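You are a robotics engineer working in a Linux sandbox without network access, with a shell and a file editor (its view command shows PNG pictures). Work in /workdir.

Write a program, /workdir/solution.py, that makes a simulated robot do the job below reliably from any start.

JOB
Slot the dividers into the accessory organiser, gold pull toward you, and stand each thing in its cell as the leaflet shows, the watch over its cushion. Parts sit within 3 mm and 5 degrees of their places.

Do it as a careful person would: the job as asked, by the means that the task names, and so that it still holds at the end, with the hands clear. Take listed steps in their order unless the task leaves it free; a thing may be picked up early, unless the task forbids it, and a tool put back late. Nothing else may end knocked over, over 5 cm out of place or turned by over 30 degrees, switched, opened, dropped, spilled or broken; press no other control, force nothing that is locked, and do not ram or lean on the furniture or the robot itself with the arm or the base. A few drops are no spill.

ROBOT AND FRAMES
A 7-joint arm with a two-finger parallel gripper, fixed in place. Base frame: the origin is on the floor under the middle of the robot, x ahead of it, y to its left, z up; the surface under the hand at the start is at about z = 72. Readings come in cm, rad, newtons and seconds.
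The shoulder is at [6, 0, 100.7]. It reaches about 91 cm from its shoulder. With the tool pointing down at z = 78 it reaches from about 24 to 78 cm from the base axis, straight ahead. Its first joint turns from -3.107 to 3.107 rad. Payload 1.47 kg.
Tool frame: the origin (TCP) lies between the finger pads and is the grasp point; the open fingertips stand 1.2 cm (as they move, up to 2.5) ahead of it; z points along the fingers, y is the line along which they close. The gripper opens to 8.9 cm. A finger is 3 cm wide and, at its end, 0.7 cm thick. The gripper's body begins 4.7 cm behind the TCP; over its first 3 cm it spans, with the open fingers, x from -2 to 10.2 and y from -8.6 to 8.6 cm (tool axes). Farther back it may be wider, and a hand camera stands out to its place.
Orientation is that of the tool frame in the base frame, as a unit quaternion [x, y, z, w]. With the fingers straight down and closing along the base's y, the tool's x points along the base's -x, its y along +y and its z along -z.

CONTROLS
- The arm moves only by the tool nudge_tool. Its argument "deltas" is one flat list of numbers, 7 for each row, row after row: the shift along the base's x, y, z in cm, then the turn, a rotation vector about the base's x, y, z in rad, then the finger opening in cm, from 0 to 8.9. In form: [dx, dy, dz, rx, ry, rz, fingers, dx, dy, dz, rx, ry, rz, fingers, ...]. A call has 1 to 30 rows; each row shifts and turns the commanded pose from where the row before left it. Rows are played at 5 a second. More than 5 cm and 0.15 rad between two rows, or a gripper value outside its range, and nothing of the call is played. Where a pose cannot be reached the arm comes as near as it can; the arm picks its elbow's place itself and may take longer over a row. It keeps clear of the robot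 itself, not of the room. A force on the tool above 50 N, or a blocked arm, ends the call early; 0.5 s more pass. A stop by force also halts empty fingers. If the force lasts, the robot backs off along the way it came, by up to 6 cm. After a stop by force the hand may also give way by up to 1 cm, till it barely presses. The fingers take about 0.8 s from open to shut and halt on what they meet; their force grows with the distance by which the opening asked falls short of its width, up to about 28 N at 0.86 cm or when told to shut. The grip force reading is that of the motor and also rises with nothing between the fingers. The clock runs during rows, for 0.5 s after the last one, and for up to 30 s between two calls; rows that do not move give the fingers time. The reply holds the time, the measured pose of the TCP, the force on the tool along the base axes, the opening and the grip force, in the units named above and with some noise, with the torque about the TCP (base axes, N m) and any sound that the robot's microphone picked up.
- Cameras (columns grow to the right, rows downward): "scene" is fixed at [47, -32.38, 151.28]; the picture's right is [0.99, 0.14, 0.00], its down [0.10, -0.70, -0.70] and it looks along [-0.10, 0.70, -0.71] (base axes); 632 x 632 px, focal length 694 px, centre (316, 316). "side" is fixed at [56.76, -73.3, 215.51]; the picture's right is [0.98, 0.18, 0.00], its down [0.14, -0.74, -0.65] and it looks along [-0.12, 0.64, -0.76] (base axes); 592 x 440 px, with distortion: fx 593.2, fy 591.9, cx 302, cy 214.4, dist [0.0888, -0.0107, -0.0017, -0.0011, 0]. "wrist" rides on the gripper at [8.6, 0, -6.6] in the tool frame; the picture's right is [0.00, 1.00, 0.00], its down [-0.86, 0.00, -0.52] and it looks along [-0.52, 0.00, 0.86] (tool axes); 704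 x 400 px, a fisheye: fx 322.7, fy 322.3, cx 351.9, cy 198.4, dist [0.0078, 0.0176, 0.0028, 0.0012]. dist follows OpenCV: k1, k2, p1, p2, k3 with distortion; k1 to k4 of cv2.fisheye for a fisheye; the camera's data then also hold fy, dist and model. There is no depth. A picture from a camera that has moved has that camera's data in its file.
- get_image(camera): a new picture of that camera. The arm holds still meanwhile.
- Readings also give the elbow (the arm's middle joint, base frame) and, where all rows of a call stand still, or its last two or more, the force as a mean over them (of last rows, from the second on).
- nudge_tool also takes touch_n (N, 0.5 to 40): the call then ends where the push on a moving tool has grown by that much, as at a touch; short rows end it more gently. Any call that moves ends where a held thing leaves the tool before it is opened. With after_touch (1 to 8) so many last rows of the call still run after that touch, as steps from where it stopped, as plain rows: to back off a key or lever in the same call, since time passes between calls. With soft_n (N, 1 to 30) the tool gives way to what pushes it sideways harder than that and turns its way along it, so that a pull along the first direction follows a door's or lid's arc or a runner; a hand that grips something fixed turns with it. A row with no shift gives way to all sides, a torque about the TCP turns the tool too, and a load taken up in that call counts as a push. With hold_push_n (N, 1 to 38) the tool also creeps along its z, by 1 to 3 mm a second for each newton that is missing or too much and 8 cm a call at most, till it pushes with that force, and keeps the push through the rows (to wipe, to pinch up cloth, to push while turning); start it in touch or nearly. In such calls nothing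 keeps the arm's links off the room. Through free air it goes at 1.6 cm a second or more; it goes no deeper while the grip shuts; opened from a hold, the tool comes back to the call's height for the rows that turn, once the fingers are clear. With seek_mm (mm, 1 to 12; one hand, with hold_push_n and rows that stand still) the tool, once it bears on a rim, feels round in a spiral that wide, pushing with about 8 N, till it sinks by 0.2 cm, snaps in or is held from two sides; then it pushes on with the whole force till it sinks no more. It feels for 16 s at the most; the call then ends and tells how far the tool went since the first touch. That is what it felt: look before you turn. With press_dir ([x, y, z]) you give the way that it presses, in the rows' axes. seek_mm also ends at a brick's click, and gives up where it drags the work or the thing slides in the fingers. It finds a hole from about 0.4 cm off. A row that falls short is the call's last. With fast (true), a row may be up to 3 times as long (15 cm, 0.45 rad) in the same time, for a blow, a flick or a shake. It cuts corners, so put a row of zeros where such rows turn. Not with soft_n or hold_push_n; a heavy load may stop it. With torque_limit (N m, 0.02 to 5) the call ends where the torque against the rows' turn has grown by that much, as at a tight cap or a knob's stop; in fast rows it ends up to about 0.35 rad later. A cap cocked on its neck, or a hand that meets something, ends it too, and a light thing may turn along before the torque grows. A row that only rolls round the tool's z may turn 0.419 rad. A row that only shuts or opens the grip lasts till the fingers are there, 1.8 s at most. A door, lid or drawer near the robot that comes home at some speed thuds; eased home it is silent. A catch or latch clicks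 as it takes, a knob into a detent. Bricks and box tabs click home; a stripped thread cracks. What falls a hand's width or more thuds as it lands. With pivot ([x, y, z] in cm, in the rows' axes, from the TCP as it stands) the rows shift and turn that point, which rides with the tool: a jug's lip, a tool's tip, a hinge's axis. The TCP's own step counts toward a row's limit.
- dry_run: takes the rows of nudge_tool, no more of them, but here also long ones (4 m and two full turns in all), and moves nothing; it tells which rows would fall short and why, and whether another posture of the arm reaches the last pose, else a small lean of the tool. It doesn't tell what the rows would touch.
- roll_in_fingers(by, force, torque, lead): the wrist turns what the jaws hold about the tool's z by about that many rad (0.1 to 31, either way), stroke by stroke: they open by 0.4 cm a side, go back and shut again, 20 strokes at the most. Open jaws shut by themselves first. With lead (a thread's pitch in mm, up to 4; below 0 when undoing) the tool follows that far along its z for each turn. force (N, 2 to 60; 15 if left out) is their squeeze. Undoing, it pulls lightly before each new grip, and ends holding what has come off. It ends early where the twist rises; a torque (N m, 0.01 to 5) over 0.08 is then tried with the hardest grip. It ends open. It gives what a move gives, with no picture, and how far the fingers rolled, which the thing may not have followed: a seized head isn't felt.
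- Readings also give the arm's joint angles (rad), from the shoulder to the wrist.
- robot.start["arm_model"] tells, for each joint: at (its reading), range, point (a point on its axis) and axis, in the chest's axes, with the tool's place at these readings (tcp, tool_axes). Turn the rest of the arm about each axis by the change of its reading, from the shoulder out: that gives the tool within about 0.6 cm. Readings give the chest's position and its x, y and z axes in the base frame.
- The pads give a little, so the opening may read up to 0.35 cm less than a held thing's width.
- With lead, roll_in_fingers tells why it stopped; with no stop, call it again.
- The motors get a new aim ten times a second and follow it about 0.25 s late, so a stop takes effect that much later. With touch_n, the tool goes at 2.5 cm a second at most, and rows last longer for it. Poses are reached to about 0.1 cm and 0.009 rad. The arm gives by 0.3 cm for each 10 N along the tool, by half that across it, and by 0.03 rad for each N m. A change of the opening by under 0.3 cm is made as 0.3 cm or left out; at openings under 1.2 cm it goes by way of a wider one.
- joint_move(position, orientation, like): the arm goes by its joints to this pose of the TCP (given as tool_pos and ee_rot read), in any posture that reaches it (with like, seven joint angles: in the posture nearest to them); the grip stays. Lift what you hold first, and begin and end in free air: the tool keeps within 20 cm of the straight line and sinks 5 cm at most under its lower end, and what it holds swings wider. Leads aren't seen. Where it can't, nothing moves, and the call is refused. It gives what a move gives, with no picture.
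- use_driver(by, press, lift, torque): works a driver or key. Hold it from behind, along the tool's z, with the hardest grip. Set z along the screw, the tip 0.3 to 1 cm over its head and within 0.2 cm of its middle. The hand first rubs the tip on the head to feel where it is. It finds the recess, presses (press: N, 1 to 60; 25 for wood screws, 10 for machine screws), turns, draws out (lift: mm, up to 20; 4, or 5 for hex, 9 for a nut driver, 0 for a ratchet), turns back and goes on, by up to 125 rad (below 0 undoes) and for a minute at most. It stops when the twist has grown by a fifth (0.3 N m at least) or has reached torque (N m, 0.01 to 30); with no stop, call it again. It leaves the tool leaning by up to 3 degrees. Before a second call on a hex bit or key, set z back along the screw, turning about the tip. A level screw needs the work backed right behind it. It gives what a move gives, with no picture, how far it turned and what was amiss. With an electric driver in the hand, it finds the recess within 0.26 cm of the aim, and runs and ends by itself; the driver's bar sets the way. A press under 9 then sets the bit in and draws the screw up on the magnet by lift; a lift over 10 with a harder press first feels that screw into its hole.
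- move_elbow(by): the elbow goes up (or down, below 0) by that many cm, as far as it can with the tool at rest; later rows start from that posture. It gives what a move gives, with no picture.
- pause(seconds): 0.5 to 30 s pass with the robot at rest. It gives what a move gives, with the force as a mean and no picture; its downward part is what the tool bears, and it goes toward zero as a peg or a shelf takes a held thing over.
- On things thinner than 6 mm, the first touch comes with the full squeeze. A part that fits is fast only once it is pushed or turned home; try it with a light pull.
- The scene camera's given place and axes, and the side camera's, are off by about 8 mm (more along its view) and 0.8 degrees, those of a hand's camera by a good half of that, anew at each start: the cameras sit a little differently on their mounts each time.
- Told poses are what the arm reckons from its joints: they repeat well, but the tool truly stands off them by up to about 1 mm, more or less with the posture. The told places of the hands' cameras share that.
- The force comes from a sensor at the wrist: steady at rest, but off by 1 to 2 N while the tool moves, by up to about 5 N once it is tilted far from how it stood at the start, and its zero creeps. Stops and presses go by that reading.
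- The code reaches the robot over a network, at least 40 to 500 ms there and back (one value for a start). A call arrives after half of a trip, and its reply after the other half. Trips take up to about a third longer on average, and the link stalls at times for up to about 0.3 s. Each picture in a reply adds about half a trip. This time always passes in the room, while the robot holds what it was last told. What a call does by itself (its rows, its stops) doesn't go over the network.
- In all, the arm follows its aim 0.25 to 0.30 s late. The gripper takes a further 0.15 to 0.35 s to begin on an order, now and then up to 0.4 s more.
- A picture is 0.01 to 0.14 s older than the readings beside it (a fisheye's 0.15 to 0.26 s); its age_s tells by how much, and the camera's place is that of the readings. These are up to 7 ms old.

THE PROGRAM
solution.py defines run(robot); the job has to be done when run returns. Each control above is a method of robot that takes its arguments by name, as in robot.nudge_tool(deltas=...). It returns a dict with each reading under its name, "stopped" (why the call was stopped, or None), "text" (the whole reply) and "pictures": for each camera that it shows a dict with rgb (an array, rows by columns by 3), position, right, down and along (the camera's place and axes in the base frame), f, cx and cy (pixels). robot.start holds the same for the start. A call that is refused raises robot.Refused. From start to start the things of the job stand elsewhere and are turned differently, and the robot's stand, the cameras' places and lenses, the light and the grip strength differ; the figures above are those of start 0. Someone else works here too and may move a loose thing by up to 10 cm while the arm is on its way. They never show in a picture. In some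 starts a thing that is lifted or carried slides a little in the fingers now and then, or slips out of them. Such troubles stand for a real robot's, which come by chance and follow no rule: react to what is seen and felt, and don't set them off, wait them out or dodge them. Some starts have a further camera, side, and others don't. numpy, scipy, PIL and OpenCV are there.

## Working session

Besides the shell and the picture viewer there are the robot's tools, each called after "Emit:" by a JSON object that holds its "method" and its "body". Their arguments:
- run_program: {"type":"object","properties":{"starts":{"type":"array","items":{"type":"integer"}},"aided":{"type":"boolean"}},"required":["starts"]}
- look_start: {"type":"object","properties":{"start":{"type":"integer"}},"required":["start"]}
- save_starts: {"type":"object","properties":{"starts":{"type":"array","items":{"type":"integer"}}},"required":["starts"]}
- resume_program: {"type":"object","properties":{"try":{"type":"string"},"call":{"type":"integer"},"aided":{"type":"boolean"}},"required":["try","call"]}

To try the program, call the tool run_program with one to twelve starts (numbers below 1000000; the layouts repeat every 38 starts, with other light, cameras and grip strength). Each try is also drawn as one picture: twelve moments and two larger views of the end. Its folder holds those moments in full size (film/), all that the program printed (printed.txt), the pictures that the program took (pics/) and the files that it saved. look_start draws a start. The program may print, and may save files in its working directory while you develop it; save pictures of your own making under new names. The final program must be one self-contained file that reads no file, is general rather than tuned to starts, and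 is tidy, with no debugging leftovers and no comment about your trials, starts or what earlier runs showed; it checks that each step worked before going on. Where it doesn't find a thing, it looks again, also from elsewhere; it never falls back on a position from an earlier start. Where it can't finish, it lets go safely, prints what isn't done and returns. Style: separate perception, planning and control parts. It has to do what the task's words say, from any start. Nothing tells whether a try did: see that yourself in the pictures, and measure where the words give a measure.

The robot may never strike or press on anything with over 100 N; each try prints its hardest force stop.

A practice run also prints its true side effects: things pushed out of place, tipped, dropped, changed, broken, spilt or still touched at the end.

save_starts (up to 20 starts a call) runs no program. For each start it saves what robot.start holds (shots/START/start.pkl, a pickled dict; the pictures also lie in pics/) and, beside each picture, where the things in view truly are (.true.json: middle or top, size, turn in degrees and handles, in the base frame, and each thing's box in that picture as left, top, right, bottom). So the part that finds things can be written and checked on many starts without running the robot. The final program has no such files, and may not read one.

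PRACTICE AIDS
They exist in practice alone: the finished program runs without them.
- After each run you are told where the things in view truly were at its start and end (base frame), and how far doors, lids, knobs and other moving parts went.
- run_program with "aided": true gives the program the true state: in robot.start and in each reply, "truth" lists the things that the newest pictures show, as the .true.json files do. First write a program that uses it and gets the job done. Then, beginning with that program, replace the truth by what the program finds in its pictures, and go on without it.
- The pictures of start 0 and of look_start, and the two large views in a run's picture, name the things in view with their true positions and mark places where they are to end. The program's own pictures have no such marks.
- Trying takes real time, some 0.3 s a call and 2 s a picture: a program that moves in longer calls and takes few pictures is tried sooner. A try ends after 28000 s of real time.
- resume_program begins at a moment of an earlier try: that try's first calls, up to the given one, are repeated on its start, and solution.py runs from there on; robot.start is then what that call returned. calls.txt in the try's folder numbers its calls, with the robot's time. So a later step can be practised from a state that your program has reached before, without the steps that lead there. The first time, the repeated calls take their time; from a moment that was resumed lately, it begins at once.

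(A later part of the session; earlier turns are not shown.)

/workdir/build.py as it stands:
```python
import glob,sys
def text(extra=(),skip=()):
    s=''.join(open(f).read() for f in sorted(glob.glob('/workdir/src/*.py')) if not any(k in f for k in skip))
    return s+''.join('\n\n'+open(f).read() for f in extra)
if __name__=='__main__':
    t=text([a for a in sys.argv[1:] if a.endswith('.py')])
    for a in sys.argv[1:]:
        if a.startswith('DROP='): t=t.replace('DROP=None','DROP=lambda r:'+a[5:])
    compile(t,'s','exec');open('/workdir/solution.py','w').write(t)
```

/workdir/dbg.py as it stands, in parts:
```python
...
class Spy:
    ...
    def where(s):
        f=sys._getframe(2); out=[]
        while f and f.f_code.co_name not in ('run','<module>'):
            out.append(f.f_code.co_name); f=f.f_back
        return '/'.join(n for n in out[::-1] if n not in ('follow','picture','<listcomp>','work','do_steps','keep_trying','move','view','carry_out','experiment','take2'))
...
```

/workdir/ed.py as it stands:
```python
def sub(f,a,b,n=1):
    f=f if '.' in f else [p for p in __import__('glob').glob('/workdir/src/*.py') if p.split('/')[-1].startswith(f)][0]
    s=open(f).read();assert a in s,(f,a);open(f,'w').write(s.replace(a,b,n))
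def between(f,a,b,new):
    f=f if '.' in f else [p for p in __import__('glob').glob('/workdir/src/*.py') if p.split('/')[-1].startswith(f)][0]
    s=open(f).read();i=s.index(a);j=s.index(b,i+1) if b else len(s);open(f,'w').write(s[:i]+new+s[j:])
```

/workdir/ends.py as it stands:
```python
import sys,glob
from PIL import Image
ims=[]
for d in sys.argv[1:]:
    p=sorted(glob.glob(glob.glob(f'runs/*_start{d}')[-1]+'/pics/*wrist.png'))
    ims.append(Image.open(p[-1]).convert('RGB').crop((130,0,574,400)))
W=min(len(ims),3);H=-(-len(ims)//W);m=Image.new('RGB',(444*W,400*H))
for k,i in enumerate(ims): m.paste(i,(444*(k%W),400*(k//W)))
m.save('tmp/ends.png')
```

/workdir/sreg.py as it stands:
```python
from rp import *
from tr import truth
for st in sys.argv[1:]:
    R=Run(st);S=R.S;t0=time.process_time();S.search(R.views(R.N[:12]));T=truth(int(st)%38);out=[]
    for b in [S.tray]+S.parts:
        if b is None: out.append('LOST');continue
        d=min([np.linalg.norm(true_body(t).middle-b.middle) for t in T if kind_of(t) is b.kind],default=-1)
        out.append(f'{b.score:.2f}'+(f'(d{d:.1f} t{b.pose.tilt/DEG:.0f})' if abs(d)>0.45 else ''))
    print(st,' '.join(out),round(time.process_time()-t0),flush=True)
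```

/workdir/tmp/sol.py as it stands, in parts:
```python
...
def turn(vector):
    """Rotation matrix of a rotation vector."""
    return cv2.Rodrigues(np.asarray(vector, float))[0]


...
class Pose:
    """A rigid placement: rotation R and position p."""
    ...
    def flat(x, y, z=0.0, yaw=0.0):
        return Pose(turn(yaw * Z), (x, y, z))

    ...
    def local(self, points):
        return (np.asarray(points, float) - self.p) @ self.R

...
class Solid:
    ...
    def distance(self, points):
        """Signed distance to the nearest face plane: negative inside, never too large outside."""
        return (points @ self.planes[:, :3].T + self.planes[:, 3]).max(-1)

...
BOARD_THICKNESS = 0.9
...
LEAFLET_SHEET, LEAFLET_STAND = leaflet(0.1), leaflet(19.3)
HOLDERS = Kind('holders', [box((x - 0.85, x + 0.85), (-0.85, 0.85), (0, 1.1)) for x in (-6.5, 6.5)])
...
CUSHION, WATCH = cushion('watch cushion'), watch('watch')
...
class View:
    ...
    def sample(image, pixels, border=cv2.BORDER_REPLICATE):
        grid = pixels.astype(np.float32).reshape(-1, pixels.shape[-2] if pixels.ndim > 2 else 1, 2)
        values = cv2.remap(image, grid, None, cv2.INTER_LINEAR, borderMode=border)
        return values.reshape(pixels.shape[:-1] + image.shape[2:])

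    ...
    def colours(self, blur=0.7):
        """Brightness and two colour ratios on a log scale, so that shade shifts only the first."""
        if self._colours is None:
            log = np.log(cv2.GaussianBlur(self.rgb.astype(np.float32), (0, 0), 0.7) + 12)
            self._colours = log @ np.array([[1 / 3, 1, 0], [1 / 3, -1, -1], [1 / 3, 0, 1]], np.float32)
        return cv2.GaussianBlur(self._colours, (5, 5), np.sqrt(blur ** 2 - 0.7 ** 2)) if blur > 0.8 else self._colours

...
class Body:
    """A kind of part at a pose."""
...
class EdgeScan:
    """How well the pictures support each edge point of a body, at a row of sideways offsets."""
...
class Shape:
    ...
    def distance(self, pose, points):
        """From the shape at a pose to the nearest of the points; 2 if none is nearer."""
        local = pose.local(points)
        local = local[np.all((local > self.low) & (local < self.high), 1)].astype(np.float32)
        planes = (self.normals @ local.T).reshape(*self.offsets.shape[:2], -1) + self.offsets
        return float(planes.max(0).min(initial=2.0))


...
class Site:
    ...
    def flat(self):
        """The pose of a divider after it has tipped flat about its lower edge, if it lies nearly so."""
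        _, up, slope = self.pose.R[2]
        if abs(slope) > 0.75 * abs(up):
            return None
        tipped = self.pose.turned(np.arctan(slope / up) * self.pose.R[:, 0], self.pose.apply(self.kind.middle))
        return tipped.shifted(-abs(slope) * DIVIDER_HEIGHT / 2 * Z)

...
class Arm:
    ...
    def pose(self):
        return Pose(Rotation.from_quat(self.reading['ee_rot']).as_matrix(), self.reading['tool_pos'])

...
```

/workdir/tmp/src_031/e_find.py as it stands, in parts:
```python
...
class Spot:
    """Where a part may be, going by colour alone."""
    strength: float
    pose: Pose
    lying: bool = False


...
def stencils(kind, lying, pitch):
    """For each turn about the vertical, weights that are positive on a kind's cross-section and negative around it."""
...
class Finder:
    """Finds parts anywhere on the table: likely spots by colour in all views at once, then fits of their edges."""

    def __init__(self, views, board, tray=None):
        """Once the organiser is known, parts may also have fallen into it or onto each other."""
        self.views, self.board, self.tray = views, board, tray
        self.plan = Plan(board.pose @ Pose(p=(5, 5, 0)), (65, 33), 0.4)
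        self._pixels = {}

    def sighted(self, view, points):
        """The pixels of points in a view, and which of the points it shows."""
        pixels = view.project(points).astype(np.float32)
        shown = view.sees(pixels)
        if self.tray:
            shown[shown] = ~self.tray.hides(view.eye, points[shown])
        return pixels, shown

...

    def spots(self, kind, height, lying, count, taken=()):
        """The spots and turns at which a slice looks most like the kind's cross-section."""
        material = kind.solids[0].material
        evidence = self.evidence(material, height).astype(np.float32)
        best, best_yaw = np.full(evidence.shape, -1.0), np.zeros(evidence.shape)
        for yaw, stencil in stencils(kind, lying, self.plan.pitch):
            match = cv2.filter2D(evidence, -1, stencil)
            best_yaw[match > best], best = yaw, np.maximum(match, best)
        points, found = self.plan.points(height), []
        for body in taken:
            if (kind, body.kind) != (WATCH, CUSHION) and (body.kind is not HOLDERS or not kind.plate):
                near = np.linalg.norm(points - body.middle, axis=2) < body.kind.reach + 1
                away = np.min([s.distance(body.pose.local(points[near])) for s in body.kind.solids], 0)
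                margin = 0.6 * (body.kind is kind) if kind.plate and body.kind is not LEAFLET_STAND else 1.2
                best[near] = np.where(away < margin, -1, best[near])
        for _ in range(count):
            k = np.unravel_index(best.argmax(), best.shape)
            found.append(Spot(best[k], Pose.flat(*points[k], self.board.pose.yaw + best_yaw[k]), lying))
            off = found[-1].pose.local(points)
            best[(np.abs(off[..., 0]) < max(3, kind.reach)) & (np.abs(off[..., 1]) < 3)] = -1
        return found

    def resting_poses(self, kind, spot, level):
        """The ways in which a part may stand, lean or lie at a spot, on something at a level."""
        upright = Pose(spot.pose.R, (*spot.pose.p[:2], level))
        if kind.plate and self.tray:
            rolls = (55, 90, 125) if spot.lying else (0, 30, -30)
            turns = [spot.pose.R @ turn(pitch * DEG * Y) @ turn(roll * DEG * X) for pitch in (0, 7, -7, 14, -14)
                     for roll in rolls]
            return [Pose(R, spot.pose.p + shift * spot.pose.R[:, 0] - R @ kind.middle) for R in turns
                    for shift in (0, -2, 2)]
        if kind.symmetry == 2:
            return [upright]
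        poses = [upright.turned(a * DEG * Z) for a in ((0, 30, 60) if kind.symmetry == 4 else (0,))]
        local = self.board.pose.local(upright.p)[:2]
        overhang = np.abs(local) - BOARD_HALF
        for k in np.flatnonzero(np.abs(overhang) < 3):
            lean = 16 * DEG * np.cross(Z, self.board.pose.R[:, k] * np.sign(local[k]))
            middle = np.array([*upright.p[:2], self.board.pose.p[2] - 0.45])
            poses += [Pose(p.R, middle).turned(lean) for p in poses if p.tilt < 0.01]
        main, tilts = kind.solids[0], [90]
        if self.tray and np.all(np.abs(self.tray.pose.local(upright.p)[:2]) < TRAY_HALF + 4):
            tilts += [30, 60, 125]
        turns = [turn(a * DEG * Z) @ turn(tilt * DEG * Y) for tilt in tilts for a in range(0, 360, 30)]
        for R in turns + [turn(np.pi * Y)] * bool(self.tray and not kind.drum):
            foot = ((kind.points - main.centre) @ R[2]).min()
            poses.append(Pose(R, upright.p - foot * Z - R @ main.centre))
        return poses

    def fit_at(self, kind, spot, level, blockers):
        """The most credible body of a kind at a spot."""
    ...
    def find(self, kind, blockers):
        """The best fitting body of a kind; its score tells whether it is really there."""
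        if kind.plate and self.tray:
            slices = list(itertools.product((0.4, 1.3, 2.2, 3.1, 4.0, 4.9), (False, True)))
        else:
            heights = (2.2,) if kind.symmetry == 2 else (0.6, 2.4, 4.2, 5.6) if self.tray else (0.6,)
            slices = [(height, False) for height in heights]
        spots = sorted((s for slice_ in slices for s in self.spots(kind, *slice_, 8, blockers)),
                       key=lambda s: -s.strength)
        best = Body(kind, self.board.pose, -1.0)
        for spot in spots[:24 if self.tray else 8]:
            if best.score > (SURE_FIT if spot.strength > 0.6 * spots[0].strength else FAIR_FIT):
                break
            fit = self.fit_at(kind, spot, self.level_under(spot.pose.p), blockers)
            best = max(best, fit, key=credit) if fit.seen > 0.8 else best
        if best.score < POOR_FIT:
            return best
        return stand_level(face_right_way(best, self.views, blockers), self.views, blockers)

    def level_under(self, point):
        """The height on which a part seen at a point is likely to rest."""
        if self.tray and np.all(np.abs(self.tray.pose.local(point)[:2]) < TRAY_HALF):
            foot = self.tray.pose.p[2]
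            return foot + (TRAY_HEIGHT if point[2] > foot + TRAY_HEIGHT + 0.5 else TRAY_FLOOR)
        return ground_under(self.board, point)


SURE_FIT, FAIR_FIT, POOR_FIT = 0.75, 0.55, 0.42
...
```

```bash
cd /workdir && python3 - <<'E'
from ed import *
sub('e_','"""Where a part may be, going by colour alone."""','"""Where a part may be, going by its colour or its rims."""')
sub('e_','"""Finds parts anywhere on the table: likely spots by colour in all views at once, then fits of their edges."""','"""Finds parts anywhere on the table: likely spots from all views at once, then fits of their edges."""')
between('e_','    def spots(self, kind, height','    def resting_poses','''    def colour_match(self, kind, height, lying):
        """For each spot of a slice, how much it looks like the kind's cross-section, and at which turn."""
        evidence = self.evidence(kind.solids[0].material, height).astype(np.float32)
        best, best_yaw = np.full(evidence.shape, -1.0), np.zeros(evidence.shape)
        for yaw, stencil in stencils(kind, lying, self.plan.pitch):
            match = cv2.filter2D(evidence, -1, stencil)
            best_yaw[match > best], best = yaw, np.maximum(match, best)
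        return best, best_yaw

    def rim_match(self, kind, level):
        """For each spot, how well the edges in the views follow the rims of a round kind that stands there.

        Directions are complex numbers, squared so that it is all one which side of an edge is the lighter.
        """
        rims = np.unique(np.column_stack([np.hypot(*kind.points.T[:2]), kind.points[:, 2]]).round(1), axis=0)
        steps = np.arange(-8, 9) * self.plan.pitch
        offsets, match = steps + 1j * steps[:, None], 0
        for radius, height in rims[rims[:, 0] > 1]:
            edges, count = 0, 1.0
            for view in self.views:
                pixels, shown = self.sighted(view, self.plan.points(level + height))
                shade = view.sample(view.colours(1.5), pixels) * EdgeScan.CONTRAST
                slope = cv2.Sobel(shade, -1, 1, 0) + 1j * cv2.Sobel(shade, -1, 0, 1)
                edges += shown * (slope ** 2).sum(2) / ((np.abs(slope) ** 2).sum(2) + 0.2)
                count += shown
            ring = np.maximum(self.plan.pitch - np.abs(np.abs(offsets) - radius), 0) * np.exp(2j * np.angle(offsets))
            match += ndimage.correlate(edges / count, ring / np.abs(ring).sum()).real
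        return match

    def peaks(self, kind, match, yaws, height, lying, count, taken):
        """The spots of a slice with the best match, leaving out those that known bodies take up."""
        points, found = self.plan.points(height), []
        for body in taken:
            if (kind, body.kind) != (WATCH, CUSHION) and (body.kind is not HOLDERS or not kind.plate):
                near = np.linalg.norm(points - body.middle, axis=2) < body.kind.reach + 1
                away = np.min([s.distance(body.pose.local(points[near])) for s in body.kind.solids], 0)
                margin = 0.6 * (body.kind is kind) if kind.plate and body.kind is not LEAFLET_STAND else 1.2
                match[near] = np.where(away < margin, -1, match[near])
        for _ in range(count):
            k = np.unravel_index(match.argmax(), match.shape)
            found.append(Spot(match[k], Pose.flat(*points[k], self.board.pose.yaw + yaws[k]), lying))
            off = found[-1].pose.local(points)
            match[(np.abs(off[..., 0]) < max(3, kind.reach)) & (np.abs(off[..., 1]) < 3)] = -1
        return found

    def spots_by_colour(self, kind, taken):
        if kind.plate and self.tray:
            slices = list(itertools.product((0.4, 1.3, 2.2, 3.1, 4.0, 4.9), (False, True)))
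        else:
            heights = (2.2,) if kind.symmetry == 2 else (0.6, 2.4, 4.2, 5.6) if self.tray else (0.6,)
            slices = [(height, False) for height in heights]
        spots = [spot for cut in slices for spot in self.peaks(kind, *self.colour_match(kind, *cut), *cut, 8, taken)]
        return sorted(spots, key=lambda s: -s.strength)[:24 if self.tray else 8]

    def spots_by_rims(self, kind, taken):
        """For round things in sunlight, where colour tells little."""
        if kind.symmetry and not kind.bore:
            return []
        match = np.maximum(self.rim_match(kind, 0.0), self.rim_match(kind, -BOARD_THICKNESS))
        return self.peaks(kind, match, np.zeros(match.shape), 0.6, False, 4, taken)

''')
between('e_','''        if kind.plate and self.tray:
            slices = list(itertools.product((0.4, 1.3, 2.2, 3.1, 4.0, 4.9), (False, True)))
        else:
            heights = (2.2,) if kind.symmetry == 2 else (0.6, 2.4, 4.2, 5.6) if self.tray else (0.6,)
            slices = [(height, False) for height in heights]
        spots = sorted(''','        if best.score < POOR_FIT:','''        best = Body(kind, self.board.pose, -1.0)
        for propose in (self.spots_by_colour, self.spots_by_rims):
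            spots = propose(kind, blockers) if best.score <= SURE_FIT else []
            for spot in spots:
                if best.score > (SURE_FIT if spot.strength > 0.6 * spots[0].strength else FAIR_FIT):
                    break
                fit = self.fit_at(kind, spot, self.level_under(spot.pose.p), blockers)
                best = max(best, fit, key=credit) if fit.seen > 0.8 else best
''')
E
sed -n '/def find(self/,/def level_under/p' src/e_find.py; awk 'length>120' src/*.py
(OMP_NUM_THREADS=1 python3 sreg.py 223 190 193 202 137 > tmp/d1.txt 2>&1 & sleep 2; OMP_NUM_THREADS=1 python3 sreg.py 215 227 207 203 225 > tmp/d2.txt 2>&1; wait); cat tmp/d1.txt tmp/d2.txt
```

```text
    def find(self, kind, blockers):
        """The best fitting body of a kind; its score tells whether it is really there."""
        best = Body(kind, self.board.pose, -1.0)
        for propose in (self.spots_by_colour, self.spots_by_rims):
            spots = propose(kind, blockers) if best.score <= SURE_FIT else []
            for spot in spots:
                if best.score > (SURE_FIT if spot.strength > 0.6 * spots[0].strength else FAIR_FIT):
                    break
                fit = self.fit_at(kind, spot, self.level_under(spot.pose.p), blockers)
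                best = max(best, fit, key=credit) if fit.seen > 0.8 else best
        if best.score < POOR_FIT:
            return best
        return stand_level(face_right_way(best, self.views, blockers), self.views, blockers)

    def level_under(self, point):
223 0.70 0.83 0.83 0.97 0.99 0.90 0.68 1.04 0.84 0.70 0.75 0.89 0.74 0.93 1.03 96
190 0.86 0.93 0.99 0.88 0.99 1.04 1.00 1.07 0.89 0.93 0.91 1.01 0.93 0.86 0.87 21
193 0.89 0.96 1.02 1.02 1.03 1.23 1.00 1.25 0.98 0.95 1.03 1.08 0.81 1.06 1.15 20
202 0.84 0.97 1.03 1.01 1.02 1.14 0.97 1.12 0.85 0.80 0.84 0.99 0.90 1.00 1.11 18
137 0.93 1.04 0.99 1.04 0.97 1.01 0.94 1.04 1.03 0.98 1.00 1.04 0.95 1.09 0.64 23
215 0.80 0.85 0.88 0.99 0.96 0.89 0.75 0.95 0.92 0.93 0.74 0.89 0.81 0.80 1.03 54
227 0.94 1.02 0.93 1.04 1.00 1.06 0.89 1.13 0.88 0.90 0.83 1.05 0.94 1.01 0.89 22
207 0.85 1.02 1.01 1.01 1.04 1.17 0.87 1.25 1.08 1.03 0.89 1.14 0.81 1.11 0.89 19
203 0.91 1.04 1.04 1.06 1.01 1.11 0.87 1.24 1.06 0.96 0.92 1.09 0.99 1.07 0.74 29
225 0.80 0.94 1.01 1.01 0.98 1.13 0.98 1.20 1.04 0.93 0.95 1.01 0.95 0.92 1.06 18
```

```bash
cd /workdir && python3 build.py && cp solution.py tmp/solution_036.py && rm -rf tmp/src_036 && cp -r src tmp/src_036 && (python3 -m pyflakes solution.py 2>&1 | head); grep -n "\.spots(" solution.py; awk 'length>120' solution.py; wc -l solution.py
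```

```text
python3.13: No module named pyflakes
2430 solution.py
```

Emit:
{"method": "run_program", "body": {"starts": [223,230,233,236,239,242,246,261]}}

```text
start 223: the program ran to its end; ended at 1203 s after 576 calls; force stops 0; side effects: none; picture: runs/036_start223/film.png
truly, at the start (base frame, cm): accessory organiser middle [26.2, 44.4, 75.0], turned -35.0 degrees; long divider middle [1.7, 55.5, 74.4], turned -45.0 degrees; short divider middle [6.3, 60.1, 74.4], turned -45.0 degrees; long divider middle [10.9, 64.7, 74.4], turned -45.0 degrees; short divider middle [15.5, 69.3, 74.4], turned -45.0 degrees; coiled tan belt middle [71.4, 36.2, 74.0], turned -146.0 degrees; amber scent bottle middle [42.9, 29.9, 76.5], turned -44.0 degrees; coiled navy belt middle [59.7, 15.8, 74.9], turned 107.0 degrees; red nail varnish middle [57.5, 30.1, 76.5], turned -147.0 degrees; watch cushion middle [36.1, 12.7, 75.9], turned 137.0 degrees; white nail varnish middle [42.3, 21.5, 76.5], turned 91.0 degrees; purple ring case middle [63.8, 23.5, 75.2], turned 83.0 degrees; green balm pot middle [55.8, 4.0, 74.3], turned -160.0 degrees; teal ring case middle [61.1, 40.3, 74.3], turned -156.0 degrees; gold bangle watch middle [47.3, 34.4, 73.8], turned 36.0 degrees; blue felt board middle [28.6, 42.8, 73.0], turned -45.0 degrees
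truly, at the end (base frame, cm): accessory organiser middle [29.0, 43.2, 75.0], turned -45.0 degrees; long divider middle [31.6, 45.8, 75.7], turned 135.0 degrees; short divider middle [31.8, 41.1, 75.7], turned -135.0 degrees; long divider middle [27.2, 41.4, 75.7], turned 135.0 degrees; short divider middle [27.0, 46.1, 75.7], turned -135.0 degrees; coiled tan belt middle [28.8, 53.1, 76.2], turned -45.0 degrees; amber scent bottle middle [33.9, 48.0, 77.8], turned 45.0 degrees; coiled navy belt middle [38.7, 43.1, 76.2], turned -45.0 degrees; red nail varnish middle [24.5, 48.5, 77.8], turned -133.0 degrees; watch cushion middle [29.3, 43.6, 77.2], turned 153.0 degrees; white nail varnish middle [34.3, 38.8, 77.8], turned 106.0 degrees; purple ring case middle [20.1, 44.2, 76.5], turned 135.0 degrees; green balm pot middle [25.1, 39.3, 76.5], turned -115.0 degrees; teal ring case middle [30.1, 34.2, 76.5], turned 135.0 degrees; gold bangle watch middle [29.2, 43.5, 78.3], turned -44.0 degrees; blue felt board middle [28.6, 42.8, 73.0], turned -45.0 degrees
long divider: it slipped out of the fingers
Everything is in its place.

start 230: the program ran to its end; ended at 977 s after 447 calls; force stops 0; side effects: none; picture: runs/036_start230/film.png
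truly, at the start (base frame, cm): accessory organiser middle [28.9, 43.0, 75.0], turned -45.0 degrees; long divider middle [1.7, 55.5, 74.4], turned -45.0 degrees; short divider middle [6.3, 60.1, 74.4], turned -45.0 degrees; long divider middle [10.9, 64.7, 74.4], turned -45.0 degrees; short divider middle [15.5, 69.3, 74.4], turned -45.0 degrees; coiled tan belt middle [47.9, 17.5, 74.9], turned 150.0 degrees; amber scent bottle middle [59.3, 30.5, 76.5], turned -55.0 degrees; coiled navy belt middle [51.8, 34.9, 74.9], turned 113.0 degrees; red nail varnish middle [32.6, 12.4, 75.6], turned -133.0 degrees; watch cushion middle [39.2, 31.4, 75.9], turned -36.0 degrees; white nail varnish middle [65.5, 25.5, 76.5], turned -90.0 degrees; purple ring case middle [64.1, 16.7, 75.2], turned 162.0 degrees; green balm pot middle [56.6, 19.6, 75.2], turned 71.0 degrees; teal ring case middle [66.6, 40.1, 74.3], turned -83.0 degrees; gold bangle watch middle [44.5, 3.4, 73.8], turned 94.0 degrees; blue felt board middle [28.6, 42.8, 73.0], turned -45.0 degrees
truly, at the end (base frame, cm): accessory organiser middle [28.9, 43.1, 75.0], turned -45.0 degrees; long divider middle [27.1, 41.4, 75.7], turned 135.0 degrees; short divider middle [26.9, 46.0, 75.7], turned -135.0 degrees; long divider middle [31.5, 45.8, 75.7], turned 135.0 degrees; short divider middle [31.8, 41.1, 75.7], turned -135.0 degrees; coiled tan belt middle [28.7, 52.8, 76.2], turned -45.0 degrees; amber scent bottle middle [33.7, 48.0, 77.8], turned -135.0 degrees; coiled navy belt middle [38.6, 43.0, 76.2], turned -45.0 degrees; red nail varnish middle [24.4, 48.4, 77.8], turned -118.0 degrees; watch cushion middle [29.5, 43.6, 77.2], turned 38.0 degrees; white nail varnish middle [34.3, 38.6, 77.8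], turned -75.0 degrees; purple ring case middle [20.0, 44.1, 76.5], turned -135.0 degrees; green balm pot middle [24.9, 39.2, 76.5], turned 56.0 degrees; teal ring case middle [30.0, 34.1, 76.5], turned 135.0 degrees; gold bangle watch middle [29.2, 43.4, 78.3], turned -45.0 degrees; blue felt board middle [28.7, 42.8, 73.0], turned -45.0 degrees
Everything is in its place.

start 233: the program ran to its end; ended at 1621 s after 772 calls; force stops 0; side effects: none; picture: runs/036_start233/film.png
truly, at the start (base frame, cm): accessory organiser middle [38.3, 56.9, 75.0], turned 147.0 degrees; long divider middle [8.8, 62.6, 74.4], turned -45.0 degrees; short divider middle [13.4, 67.2, 74.4], turned -45.0 degrees; long divider middle [18.0, 71.8, 74.4], turned -45.0 degrees; short divider middle [22.6, 76.4, 74.4], turned -45.0 degrees; coiled tan belt middle [57.5, 19.0, 74.9], turned -9.0 degrees; amber scent bottle middle [37.5, 30.6, 76.5], turned -31.0 degrees; coiled navy belt middle [45.7, 19.0, 74.9], turned -81.0 degrees; red nail varnish middle [68.9, 28.8, 76.5], turned 171.0 degrees; watch cushion middle [47.1, 33.8, 75.9], turned -57.0 degrees; white nail varnish middle [57.3, 29.2, 76.5], turned -123.0 degrees; purple ring case middle [68.5, 49.9, 74.3], turned -25.0 degrees; green balm pot middle [53.6, 37.3, 75.2], turned -45.0 degrees; teal ring case middle [56.9, 5.2, 74.7], turned 162.0 degrees; gold bangle watch middle [72.4, 15.2, 72.9], turned -65.0 degrees; blue felt board middle [35.7, 49.9, 73.0], turned -45.0 degrees
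truly, at the end (base frame, cm): accessory organiser middle [37.6, 52.9, 75.0], turned -45.0 degrees; long divider middle [35.9, 51.1, 75.7], turned -45.0 degrees; short divider middle [35.6, 55.8, 75.7], turned -135.0 degrees; long divider middle [40.3, 55.5, 75.7], turned 135.0 degrees; short divider middle [40.6, 50.9, 75.7], turned -135.0 degrees; coiled tan belt middle [37.6, 62.6, 76.2], turned -45.0 degrees; amber scent bottle middle [42.5, 57.8, 77.8], turned -135.0 degrees; coiled navy belt middle [47.5, 52.9, 76.2], turned -44.0 degrees; red nail varnish middle [33.0, 58.2, 77.8], turned -173.0 degrees; watch cushion middle [38.1, 53.3, 77.2], turned -56.0 degrees; white nail varnish middle [43.1, 48.5, 77.8], turned -108.0 degrees; purple ring case middle [28.8, 53.9, 76.5], turned 135.0 degrees; green balm pot middle [33.7, 49.1, 76.5], turned -90.0 degrees; teal ring case middle [38.6, 44.1, 76.5], turned 135.0 degrees; gold bangle watch middle [38.1, 53.3, 78.3], turned -45.0 degrees; blue felt board middle [35.8, 49.9, 73.0], turned -45.0 degrees
long divider: it slipped out of the fingers
short divider: it slipped out of the fingers
navy belt: it slipped out of the fingers
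purple ring case: it slipped out of the fingers
purple ring case: it slipped out of the fingers
Everything is in its place.

start 236: the program ran to its end; ended at 1097 s after 525 calls; force stops 0; side effects: none; picture: runs/036_start236/film.png
truly, at the start (base frame, cm): accessory organiser middle [44.5, 16.9, 75.0], turned 18.0 degrees; long divider middle [35.5, 42.9, 74.4], turned -90.0 degrees; short divider middle [42.0, 42.9, 74.4], turned -90.0 degrees; long divider middle [48.5, 42.9, 74.4], turned -90.0 degrees; short divider middle [55.0, 43.0, 74.4], turned -90.0 degrees; coiled tan belt middle [58.8, -24.9, 74.9], turned -60.0 degrees; amber scent bottle middle [43.9, -13.3, 76.5], turned -58.0 degrees; coiled navy belt middle [37.4, -3.3, 74.9], turned -161.0 degrees; red nail varnish middle [68.2, -12.3, 73.5], turned 94.0 degrees; watch cushion middle [45.2, -31.4, 75.4], turned -84.0 degrees; white nail varnish middle [43.4, -19.9, 76.5], turned -111.0 degrees; purple ring case middle [58.8, -0.4, 75.2], turned 33.0 degrees; green balm pot middle [31.4, -23.7, 75.2], turned -178.0 degrees; teal ring case middle [50.7, -21.7, 75.2], turned 25.0 degrees; gold bangle watch middle [30.1, -15.4, 73.8], turned -153.0 degrees; blue felt board middle [45.5, 14.9, 73.0], turned -90.0 degrees
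truly, at the end (base frame, cm): accessory organiser middle [44.1, 17.0, 75.0], turned -90.0 degrees; long divider middle [47.9, 17.0, 75.7], turned -90.0 degrees; short divider middle [44.9, 13.5, 75.7], turned -180.0 degrees; long divider middle [41.7, 16.9, 75.7], turned 90.0 degrees; short divider middle [44.8, 20.4, 75.7], turned -180.0 degrees; coiled tan belt middle [51.0, 24.1, 76.2], turned -89.0 degrees; amber scent bottle middle [51.0, 17.0, 77.8], turned -90.0 degrees; coiled navy belt middle [51.0, 9.9, 76.2], turned -89.0 degrees; red nail varnish middle [44.6, 24.0, 77.8], turned -176.0 degrees; watch cushion middle [44.8, 16.9, 77.2], turned -39.0 degrees; white nail varnish middle [44.8, 10.1, 77.8], turned -81.0 degrees; purple ring case middle [38.7, 23.9, 76.5], turned 0.0 degrees; green balm pot middle [38.5, 16.9, 76.5], turned -133.0 degrees; teal ring case middle [38.7, 9.9, 76.5], turned 0.0 degrees; gold bangle watch middle [44.4, 17.0, 78.3], turned -90.0 degrees; blue felt board middle [45.5, 14.9, 73.0], turned -90.0 degrees
Everything is in its place.

start 239: the program ran to its end; ended at 1173 s after 590 calls; force stops 0; side effects: none; picture: runs/036_start239/film.png
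truly, at the start (base frame, cm): accessory organiser middle [50.6, -2.7, 75.0], turned -19.0 degrees; long divider middle [36.8, 27.9, 74.4], turned -91.0 degrees; short divider middle [43.3, 27.8, 74.4], turned -91.0 degrees; long divider middle [49.8, 27.7, 74.4], turned -91.0 degrees; short divider middle [56.3, 27.6, 74.4], turned -91.0 degrees; coiled tan belt middle [46.6, -45.9, 74.5], turned 103.0 degrees; amber scent bottle middle [68.3, -33.3, 73.9], turned -107.0 degrees; coiled navy belt middle [30.0, -22.7, 74.9], turned 63.0 degrees; red nail varnish middle [32.9, -31.4, 76.5], turned 162.0 degrees; watch cushion middle [29.7, -38.8, 75.9], turned -19.0 degrees; white nail varnish middle [51.2, -23.2, 76.5], turned -58.0 degrees; purple ring case middle [58.4, -22.1, 75.2], turned -2.0 degrees; green balm pot middle [27.7, -14.0, 74.8], turned 52.0 degrees; teal ring case middle [43.9, -38.5, 75.2], turned -13.0 degrees; gold bangle watch middle [40.2, -22.7, 73.8], turned -7.0 degrees
truly, at the end (base frame, cm): accessory organiser middle [46.7, -0.3, 75.0], turned -91.0 degrees; long divider middle [50.5, -0.3, 75.7], turned -91.0 degrees; short divider middle [47.4, -3.8, 75.7], turned 179.0 degrees; long divider middle [44.3, -0.3, 75.7], turned -91.0 degrees; short divider middle [47.4, 3.2, 75.7], turned 179.0 degrees; coiled tan belt middle [53.6, 6.6, 76.2], turned -91.0 degrees; amber scent bottle middle [53.5, -0.3, 77.8], turned -91.0 degrees; coiled navy belt middle [53.5, -7.3, 76.2], turned -90.0 degrees; red nail varnish middle [47.3, 6.6, 77.8], turned -154.0 degrees; watch cushion middle [47.4, -0.4, 77.2], turned 40.0 degrees; white nail varnish middle [47.3, -7.3, 77.8], turned -28.0 degrees; purple ring case middle [41.3, 6.8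, 76.5], turned -1.0 degrees; green balm pot middle [41.1, -0.3, 76.5], turned -99.0 degrees; teal ring case middle [41.1, -7.2, 76.5], turned -91.0 degrees; gold bangle watch middle [47.2, -0.3, 78.3], turned -92.0 degrees
scent bottle: the grip is wrong
Everything is in its place.

start 242: the program ran to its end; ended at 2098 s after 857 calls; force stops 0; side effects: none; picture: runs/036_start242/film.png
truly, at the start (base frame, cm): accessory organiser middle [32.4, 39.5, 75.0], turned -45.0 degrees; long divider middle [5.3, 52.0, 74.4], turned -45.0 degrees; short divider middle [9.9, 56.6, 74.4], turned -45.0 degrees; long divider middle [14.5, 61.2, 74.4], turned -45.0 degrees; short divider middle [19.1, 65.8, 74.4], turned -45.0 degrees; coiled tan belt middle [54.6, 4.4, 74.9], turned -114.0 degrees; amber scent bottle middle [41.1, 22.6, 76.5], turned 16.0 degrees; coiled navy belt middle [35.8, 14.7, 74.9], turned -127.0 degrees; red nail varnish middle [43.3, 10.1, 76.5], turned -125.0 degrees; watch cushion middle [48.3, -2.7, 75.5], turned -103.0 degrees; white nail varnish middle [69.5, 6.1, 73.5], turned -107.0 degrees; purple ring case middle [57.2, 41.2, 74.3], turned -127.0 degrees; green balm pot middle [47.9, 33.5, 75.2], turned 54.0 degrees; teal ring case middle [66.1, 32.4, 74.3], turned 143.0 degrees; gold bangle watch middle [63.5, 17.9, 73.8], turned 57.0 degrees; blue felt board middle [32.2, 39.3, 73.0], turned -45.0 degrees
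truly, at the end (base frame, cm): accessory organiser middle [32.7, 39.5, 75.0], turned -44.0 degrees; long divider middle [31.0, 37.7, 75.7], turned -44.0 degrees; short divider middle [35.7, 37.5, 75.7], turned 45.0 degrees; long divider middle [35.4, 42.1, 75.7], turned -44.0 degrees; short divider middle [30.6, 42.4, 75.7], turned -135.0 degrees; coiled tan belt middle [32.6, 49.3, 76.2], turned -44.0 degrees; amber scent bottle middle [37.5, 44.4, 77.8], turned -45.0 degrees; coiled navy belt middle [42.5, 39.3, 76.2], turned -44.0 degrees; red nail varnish middle [28.1, 44.8, 77.8], turned -90.0 degrees; watch cushion middle [33.1, 39.9, 77.2], turned -58.0 degrees; white nail varnish middle [38.1, 35.0, 77.8], turned -20.0 degrees; purple ring case middle [23.8, 40.4, 76.5], turned -45.0 degrees; green balm pot middle [28.9, 35.6, 76.5], turned 128.0 degrees; teal ring case middle [33.8, 30.6, 76.5], turned 45.0 degrees; gold bangle watch middle [33.0, 39.8, 78.3], turned -45.0 degrees; blue felt board middle [32.2, 39.3, 73.0], turned -45.0 degrees
short divider: it slipped out of the fingers
short divider: the fingers met something
short divider: the fingers met something
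short divider: the fingers met something
short divider: the fingers met something
short divider: the grip is wrong
red varnish: something is in the way at its place
teal ring case: it slipped out of the fingers
Everything is in its place.

start 246: the program ran to its end; ended at 1083 s after 503 calls; force stops 0; side effects: none; picture: runs/036_start246/film.png
truly, at the start (base frame, cm): accessory organiser middle [44.1, 8.5, 75.0], turned -95.0 degrees; long divider middle [35.5, 33.0, 74.4], turned -90.0 degrees; short divider middle [42.0, 33.0, 74.4], turned -90.0 degrees; long divider middle [48.5, 33.0, 74.4], turned -90.0 degrees; short divider middle [55.0, 33.0, 74.4], turned -90.0 degrees; coiled tan belt middle [48.9, -32.6, 74.9], turned 23.0 degrees; amber scent bottle middle [40.3, -44.3, 73.9], turned -79.0 degrees; coiled navy belt middle [30.0, -15.5, 74.9], turned -123.0 degrees; red nail varnish middle [27.0, -33.3, 75.6], turned -54.0 degrees; watch cushion middle [28.9, -44.8, 75.0], turned 59.0 degrees; white nail varnish middle [43.9, -8.3, 76.5], turned 25.0 degrees; purple ring case middle [44.0, -25.0, 75.2], turned -55.0 degrees; green balm pot middle [57.3, -35.6, 75.2], turned 28.0 degrees; teal ring case middle [64.5, -16.5, 74.3], turned 1.0 degrees; gold bangle watch middle [57.2, -10.9, 73.8], turned -97.0 degrees; blue felt board middle [45.5, 5.0, 73.0], turned -90.0 degrees
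truly, at the end (base frame, cm): accessory organiser middle [45.8, 8.1, 75.0], turned -90.0 degrees; long divider middle [43.4, 8.1, 75.7], turned -90.0 degrees; short divider middle [46.5, 4.6, 75.7], turned 180.0 degrees; long divider middle [49.6, 8.1, 75.7], turned -90.0 degrees; short divider middle [46.5, 11.6, 75.7], turned 180.0 degrees; coiled tan belt middle [52.7, 15.0, 76.2], turned -90.0 degrees; amber scent bottle middle [52.6, 7.9, 77.8], turned 0.0 degrees; coiled navy belt middle [52.7, 1.0, 76.2], turned -89.0 degrees; red nail varnish middle [46.4, 15.0, 77.8], turned 6.0 degrees; watch cushion middle [46.5, 8.0, 77.2], turned 119.0 degrees; white nail varnish middle [46.4, 1.2, 77.8], turned 40.0 degrees; purple ring case middle [40.1, 15.1, 76.5], turned 0.0 degrees; green balm pot middle [40.3, 8.0, 76.5], turned 58.0 degrees; teal ring case middle [40.2, 1.0, 76.5], turned 90.0 degrees; gold bangle watch middle [46.2, 8.1, 78.3], turned -91.0 degrees; blue felt board middle [45.5, 5.0, 73.0], turned -90.0 degrees
Everything is in its place.

start 261: the program ran to its end; ended at 1289 s after 574 calls; force stops 0; side effects: none; picture: runs/036_start261/film.png
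truly, at the start (base frame, cm): accessory organiser middle [26.2, 44.4, 75.0], turned -35.0 degrees; long divider middle [1.7, 55.5, 74.4], turned -45.0 degrees; short divider middle [6.3, 60.1, 74.4], turned -45.0 degrees; long divider middle [10.9, 64.7, 74.4], turned -45.0 degrees; short divider middle [15.5, 69.3, 74.4], turned -45.0 degrees; coiled tan belt middle [71.4, 36.2, 74.0], turned -146.0 degrees; amber scent bottle middle [42.9, 29.9, 76.5], turned -44.0 degrees; coiled navy belt middle [59.7, 15.8, 74.9], turned 107.0 degrees; red nail varnish middle [57.5, 30.1, 76.5], turned -147.0 degrees; watch cushion middle [36.1, 12.7, 75.9], turned 137.0 degrees; white nail varnish middle [42.3, 21.5, 76.5], turned 91.0 degrees; purple ring case middle [63.8, 23.5, 75.2], turned 83.0 degrees; green balm pot middle [55.8, 4.0, 74.3], turned -160.0 degrees; teal ring case middle [61.1, 40.3, 74.3], turned -156.0 degrees; gold bangle watch middle [47.3, 34.4, 73.8], turned 36.0 degrees; blue felt board middle [28.6, 42.8, 73.0], turned -45.0 degrees
truly, at the end (base frame, cm): accessory organiser middle [28.9, 43.1, 75.0], turned -45.0 degrees; long divider middle [31.6, 45.7, 75.7], turned -45.0 degrees; short divider middle [31.9, 41.0, 75.7], turned -135.0 degrees; long divider middle [27.2, 41.4, 75.7], turned -45.0 degrees; short divider middle [27.0, 46.0, 75.7], turned -135.0 degrees; coiled tan belt middle [28.9, 52.9, 76.2], turned -45.0 degrees; amber scent bottle middle [33.9, 47.9, 77.8], turned 45.0 degrees; coiled navy belt middle [38.7, 43.0, 76.2], turned -44.0 degrees; red nail varnish middle [24.4, 48.5, 77.8], turned -133.0 degrees; watch cushion middle [29.4, 43.5, 77.2], turned 153.0 degrees; white nail varnish middle [34.4, 38.5, 77.8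], turned 93.0 degrees; purple ring case middle [20.0, 44.2, 76.5], turned 135.0 degrees; green balm pot middle [25.1, 39.1, 76.5], turned -116.0 degrees; teal ring case middle [30.0, 34.2, 76.5], turned -45.0 degrees; gold bangle watch middle [29.3, 43.4, 78.3], turned -45.0 degrees; blue felt board middle [28.6, 42.8, 73.0], turned -45.0 degrees
long divider: it slipped out of the fingers
white varnish: something is in the way at its place
Everything is in its place.
```

```bash
cd /workdir && cmp solution.py tmp/solution_036.py && echo same; python3 chk.py <<'E'
223 29.0 43.2 75.0 -45  31.6 45.8 75.7 135  31.8 41.1 75.7 -135  27.2 41.4 75.7 135  27.0 46.1 75.7 -135  28.8 53.1 76.2 -45  33.9 48.0 77.8 45  38.7 43.1 76.2 -45  24.5 48.5 77.8 -133  29.3 43.6 77.2 153  34.3 38.8 77.8 106  20.1 44.2 76.5 135  25.1 39.3 76.5 -115  30.1 34.2 76.5 135  29.2 43.5 78.3 -44  -45
230 28.9 43.1 75.0 -45  27.1 41.4 75.7 135  26.9 46.0 75.7 -135  31.5 45.8 75.7 135  31.8 41.1 75.7 -135  28.7 52.8 76.2 -45  33.7 48.0 77.8 -135  38.6 43.0 76.2 -45  24.4 48.4 77.8 -118  29.5 43.6 77.2 38  34.3 38.6 77.8 -75  20.0 44.1 76.5 -135  24.9 39.2 76.5 56  30.0 34.1 76.5 135  29.2 43.4 78.3 -45  -45
233 37.6 52.9 75.0 -45  35.9 51.1 75.7 -45  35.6 55.8 75.7 -135  40.3 55.5 75.7 135  40.6 50.9 75.7 -135  37.6 62.6 76.2 -45  42.5 57.8 77.8 -135  47.5 52.9 76.2 -44  33.0 58.2 77.8 -173  38.1 53.3 77.2 -56  43.1 48.5 77.8 -108  28.8 53.9 76.5 135  33.7 49.1 76.5 -90  38.6 44.1 76.5 135  38.1 53.3 78.3 -45  -45
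236 44.1 17.0 75.0 -90  47.9 17.0 75.7 -90  44.9 13.5 75.7 -180  41.7 16.9 75.7 90  44.8 20.4 75.7 -180  51.0 24.1 76.2 -89  51.0 17.0 77.8 -90  51.0 9.9 76.2 -89  44.6 24.0 77.8 -176  44.8 16.9 77.2 -39  44.8 10.1 77.8 -81  38.7 23.9 76.5 0  38.5 16.9 76.5 -133  38.7 9.9 76.5 0  44.4 17.0 78.3 -90  -90
239 46.7 -0.3 75.0 -91  50.5 -0.3 75.7 -91  47.4 -3.8 75.7 179  44.3 -0.3 75.7 -91  47.4 3.2 75.7 179  53.6 6.6 76.2 -91  53.5 -0.3 77.8 -91  53.5 -7.3 76.2 -90  47.3 6.6 77.8 -154  47.4 -0.4 77.2 40  47.3 -7.3 77.8 -28  41.3 6.8 76.5 -1  41.1 -0.3 76.5 -99  41.1 -7.2 76.5 -91  47.2 -0.3 78.3 -92  -91
242 32.7 39.5 75.0 -44  31.0 37.7 75.7 -44  35.7 37.5 75.7 45  35.4 42.1 75.7 -44  30.6 42.4 75.7 -135  32.6 49.3 76.2 -44  37.5 44.4 77.8 -45  42.5 39.3 76.2 -44  28.1 44.8 77.8 -90  33.1 39.9 77.2 -58  38.1 35.0 77.8 -20  23.8 40.4 76.5 -45  28.9 35.6 76.5 128  33.8 30.6 76.5 45  33.0 39.8 78.3 -45  -45
246 45.8 8.1 75.0 -90  43.4 8.1 75.7 -90  46.5 4.6 75.7 180  49.6 8.1 75.7 -90  46.5 11.6 75.7 180  52.7 15.0 76.2 -90  52.6 7.9 77.8 0  52.7 1.0 76.2 -89  46.4 15.0 77.8 6  46.5 8.0 77.2 119  46.4 1.2 77.8 40  40.1 15.1 76.5 0  40.3 8.0 76.5 58  40.2 1.0 76.5 90  46.2 8.1 78.3 -91  -90
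261 28.9 43.1 75.0 -45  31.6 45.7 75.7 -45  31.9 41.0 75.7 -135  27.2 41.4 75.7 -45  27.0 46.0 75.7 -135  28.9 52.9 76.2 -45  33.9 47.9 77.8 45  38.7 43.0 76.2 -44  24.4 48.5 77.8 -133  29.4 43.5 77.2 153  34.4 38.5 77.8 93  20.0 44.2 76.5 135  25.1 39.1 76.5 -116  30.0 34.2 76.5 -45  29.3 43.4 78.3 -45  -45
E
python3 ends.py 223 230 233 236 239 242 246 261
```

```text
same
223 tray-board yaw 0.0 worst cushion 0.17 cm dz 0.0 yaw 1.0 []
230 tray-board yaw 0.0 worst teal 0.15 cm dz 0.0 yaw 0.0 []
233 tray-board yaw 0.0 worst watch 0.25 cm dz 0.0 yaw 1.0 ['watch 0.25']
236 tray-board yaw 0.0 worst purple 0.18 cm dz 0.0 yaw 1.0 []
239 tray-board yaw 0.0 worst red 0.19 cm dz 0.0 yaw 1.0 ['red 0.19']
242 tray-board yaw 1.0 worst navy 0.26 cm dz 0.0 yaw 1.0 ['navy 0.26']
246 tray-board yaw 0.0 worst scent 0.21 cm dz 0.0 yaw 1.0 ['scent 0.21']
261 tray-board yaw 0.0 worst scent 0.16 cm dz 0.0 yaw 1.0 []
```

View /workdir/tmp/ends.png

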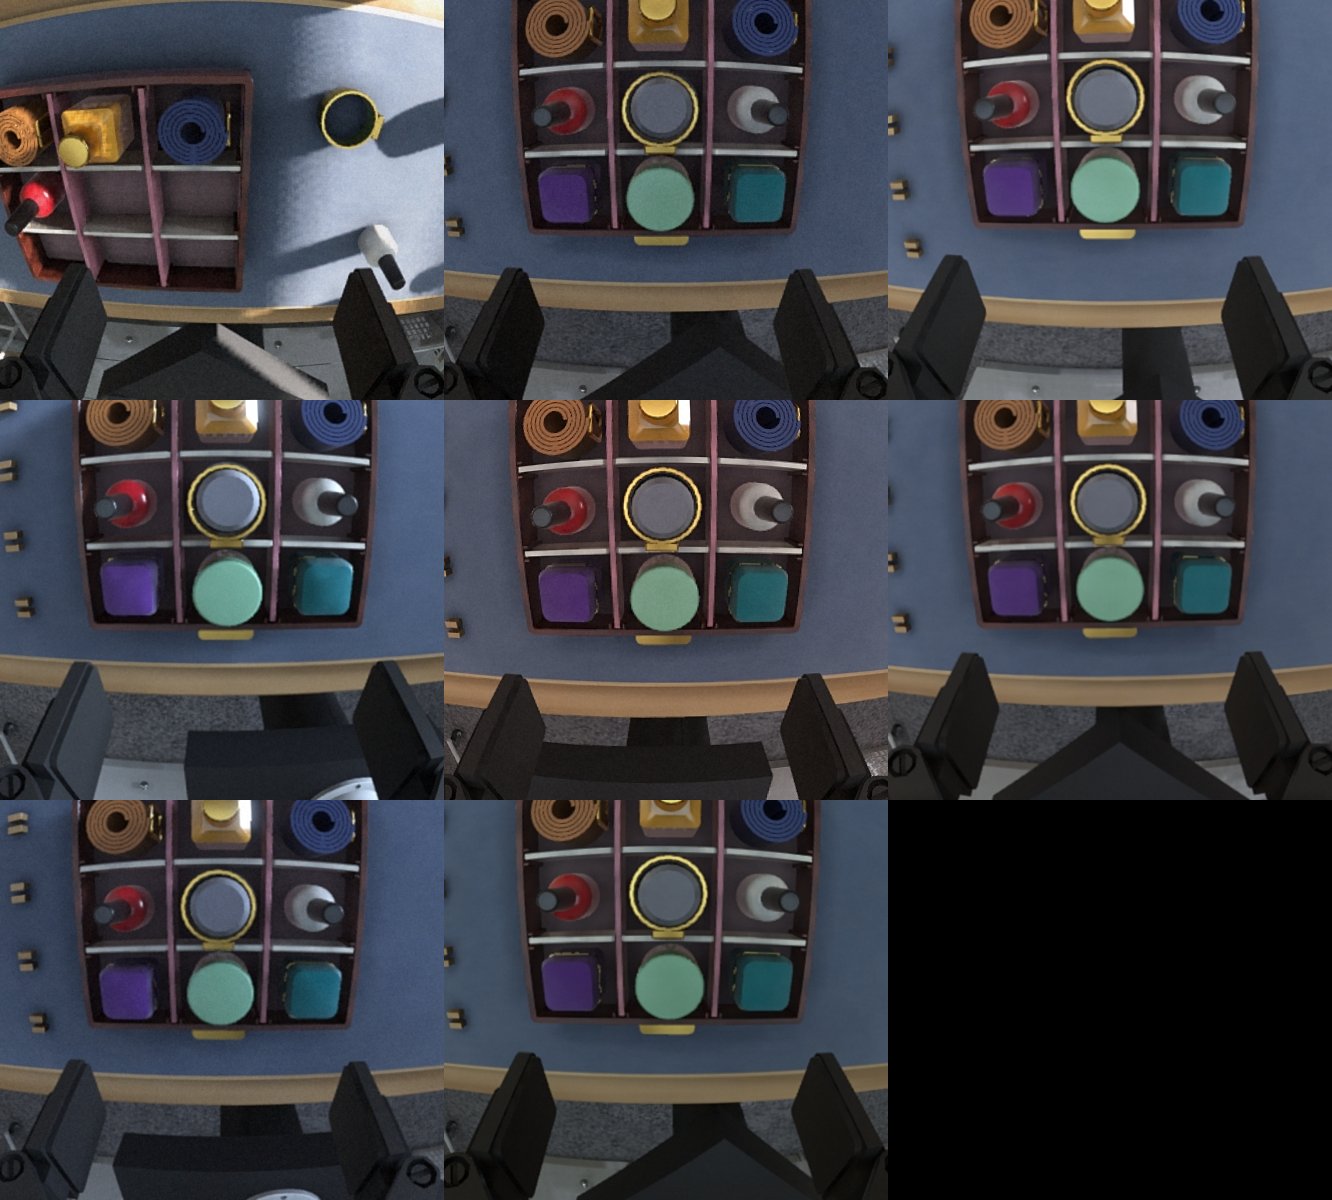

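```bash
cd /workdir && cat ends.py; python3 -c "
import glob;print(glob.glob('runs/*_start223'))"
```

```text
import sys,glob
from PIL import Image
ims=[]
for d in sys.argv[1:]:
    p=sorted(glob.glob(glob.glob(f'runs/*_start{d}')[-1]+'/pics/*wrist.png'))
    ims.append(Image.open(p[-1]).convert('RGB').crop((130,0,574,400)))
W=min(len(ims),3);H=-(-len(ims)//W);m=Image.new('RGB',(444*W,400*H))
for k,i in enumerate(ims): m.paste(i,(444*(k%W),400*(k//W)))
m.save('tmp/ends.png')
['runs/033_start223', 'runs/032_start223', 'runs/036_start223', 'runs/034_start223', 'runs/035_start223']
```

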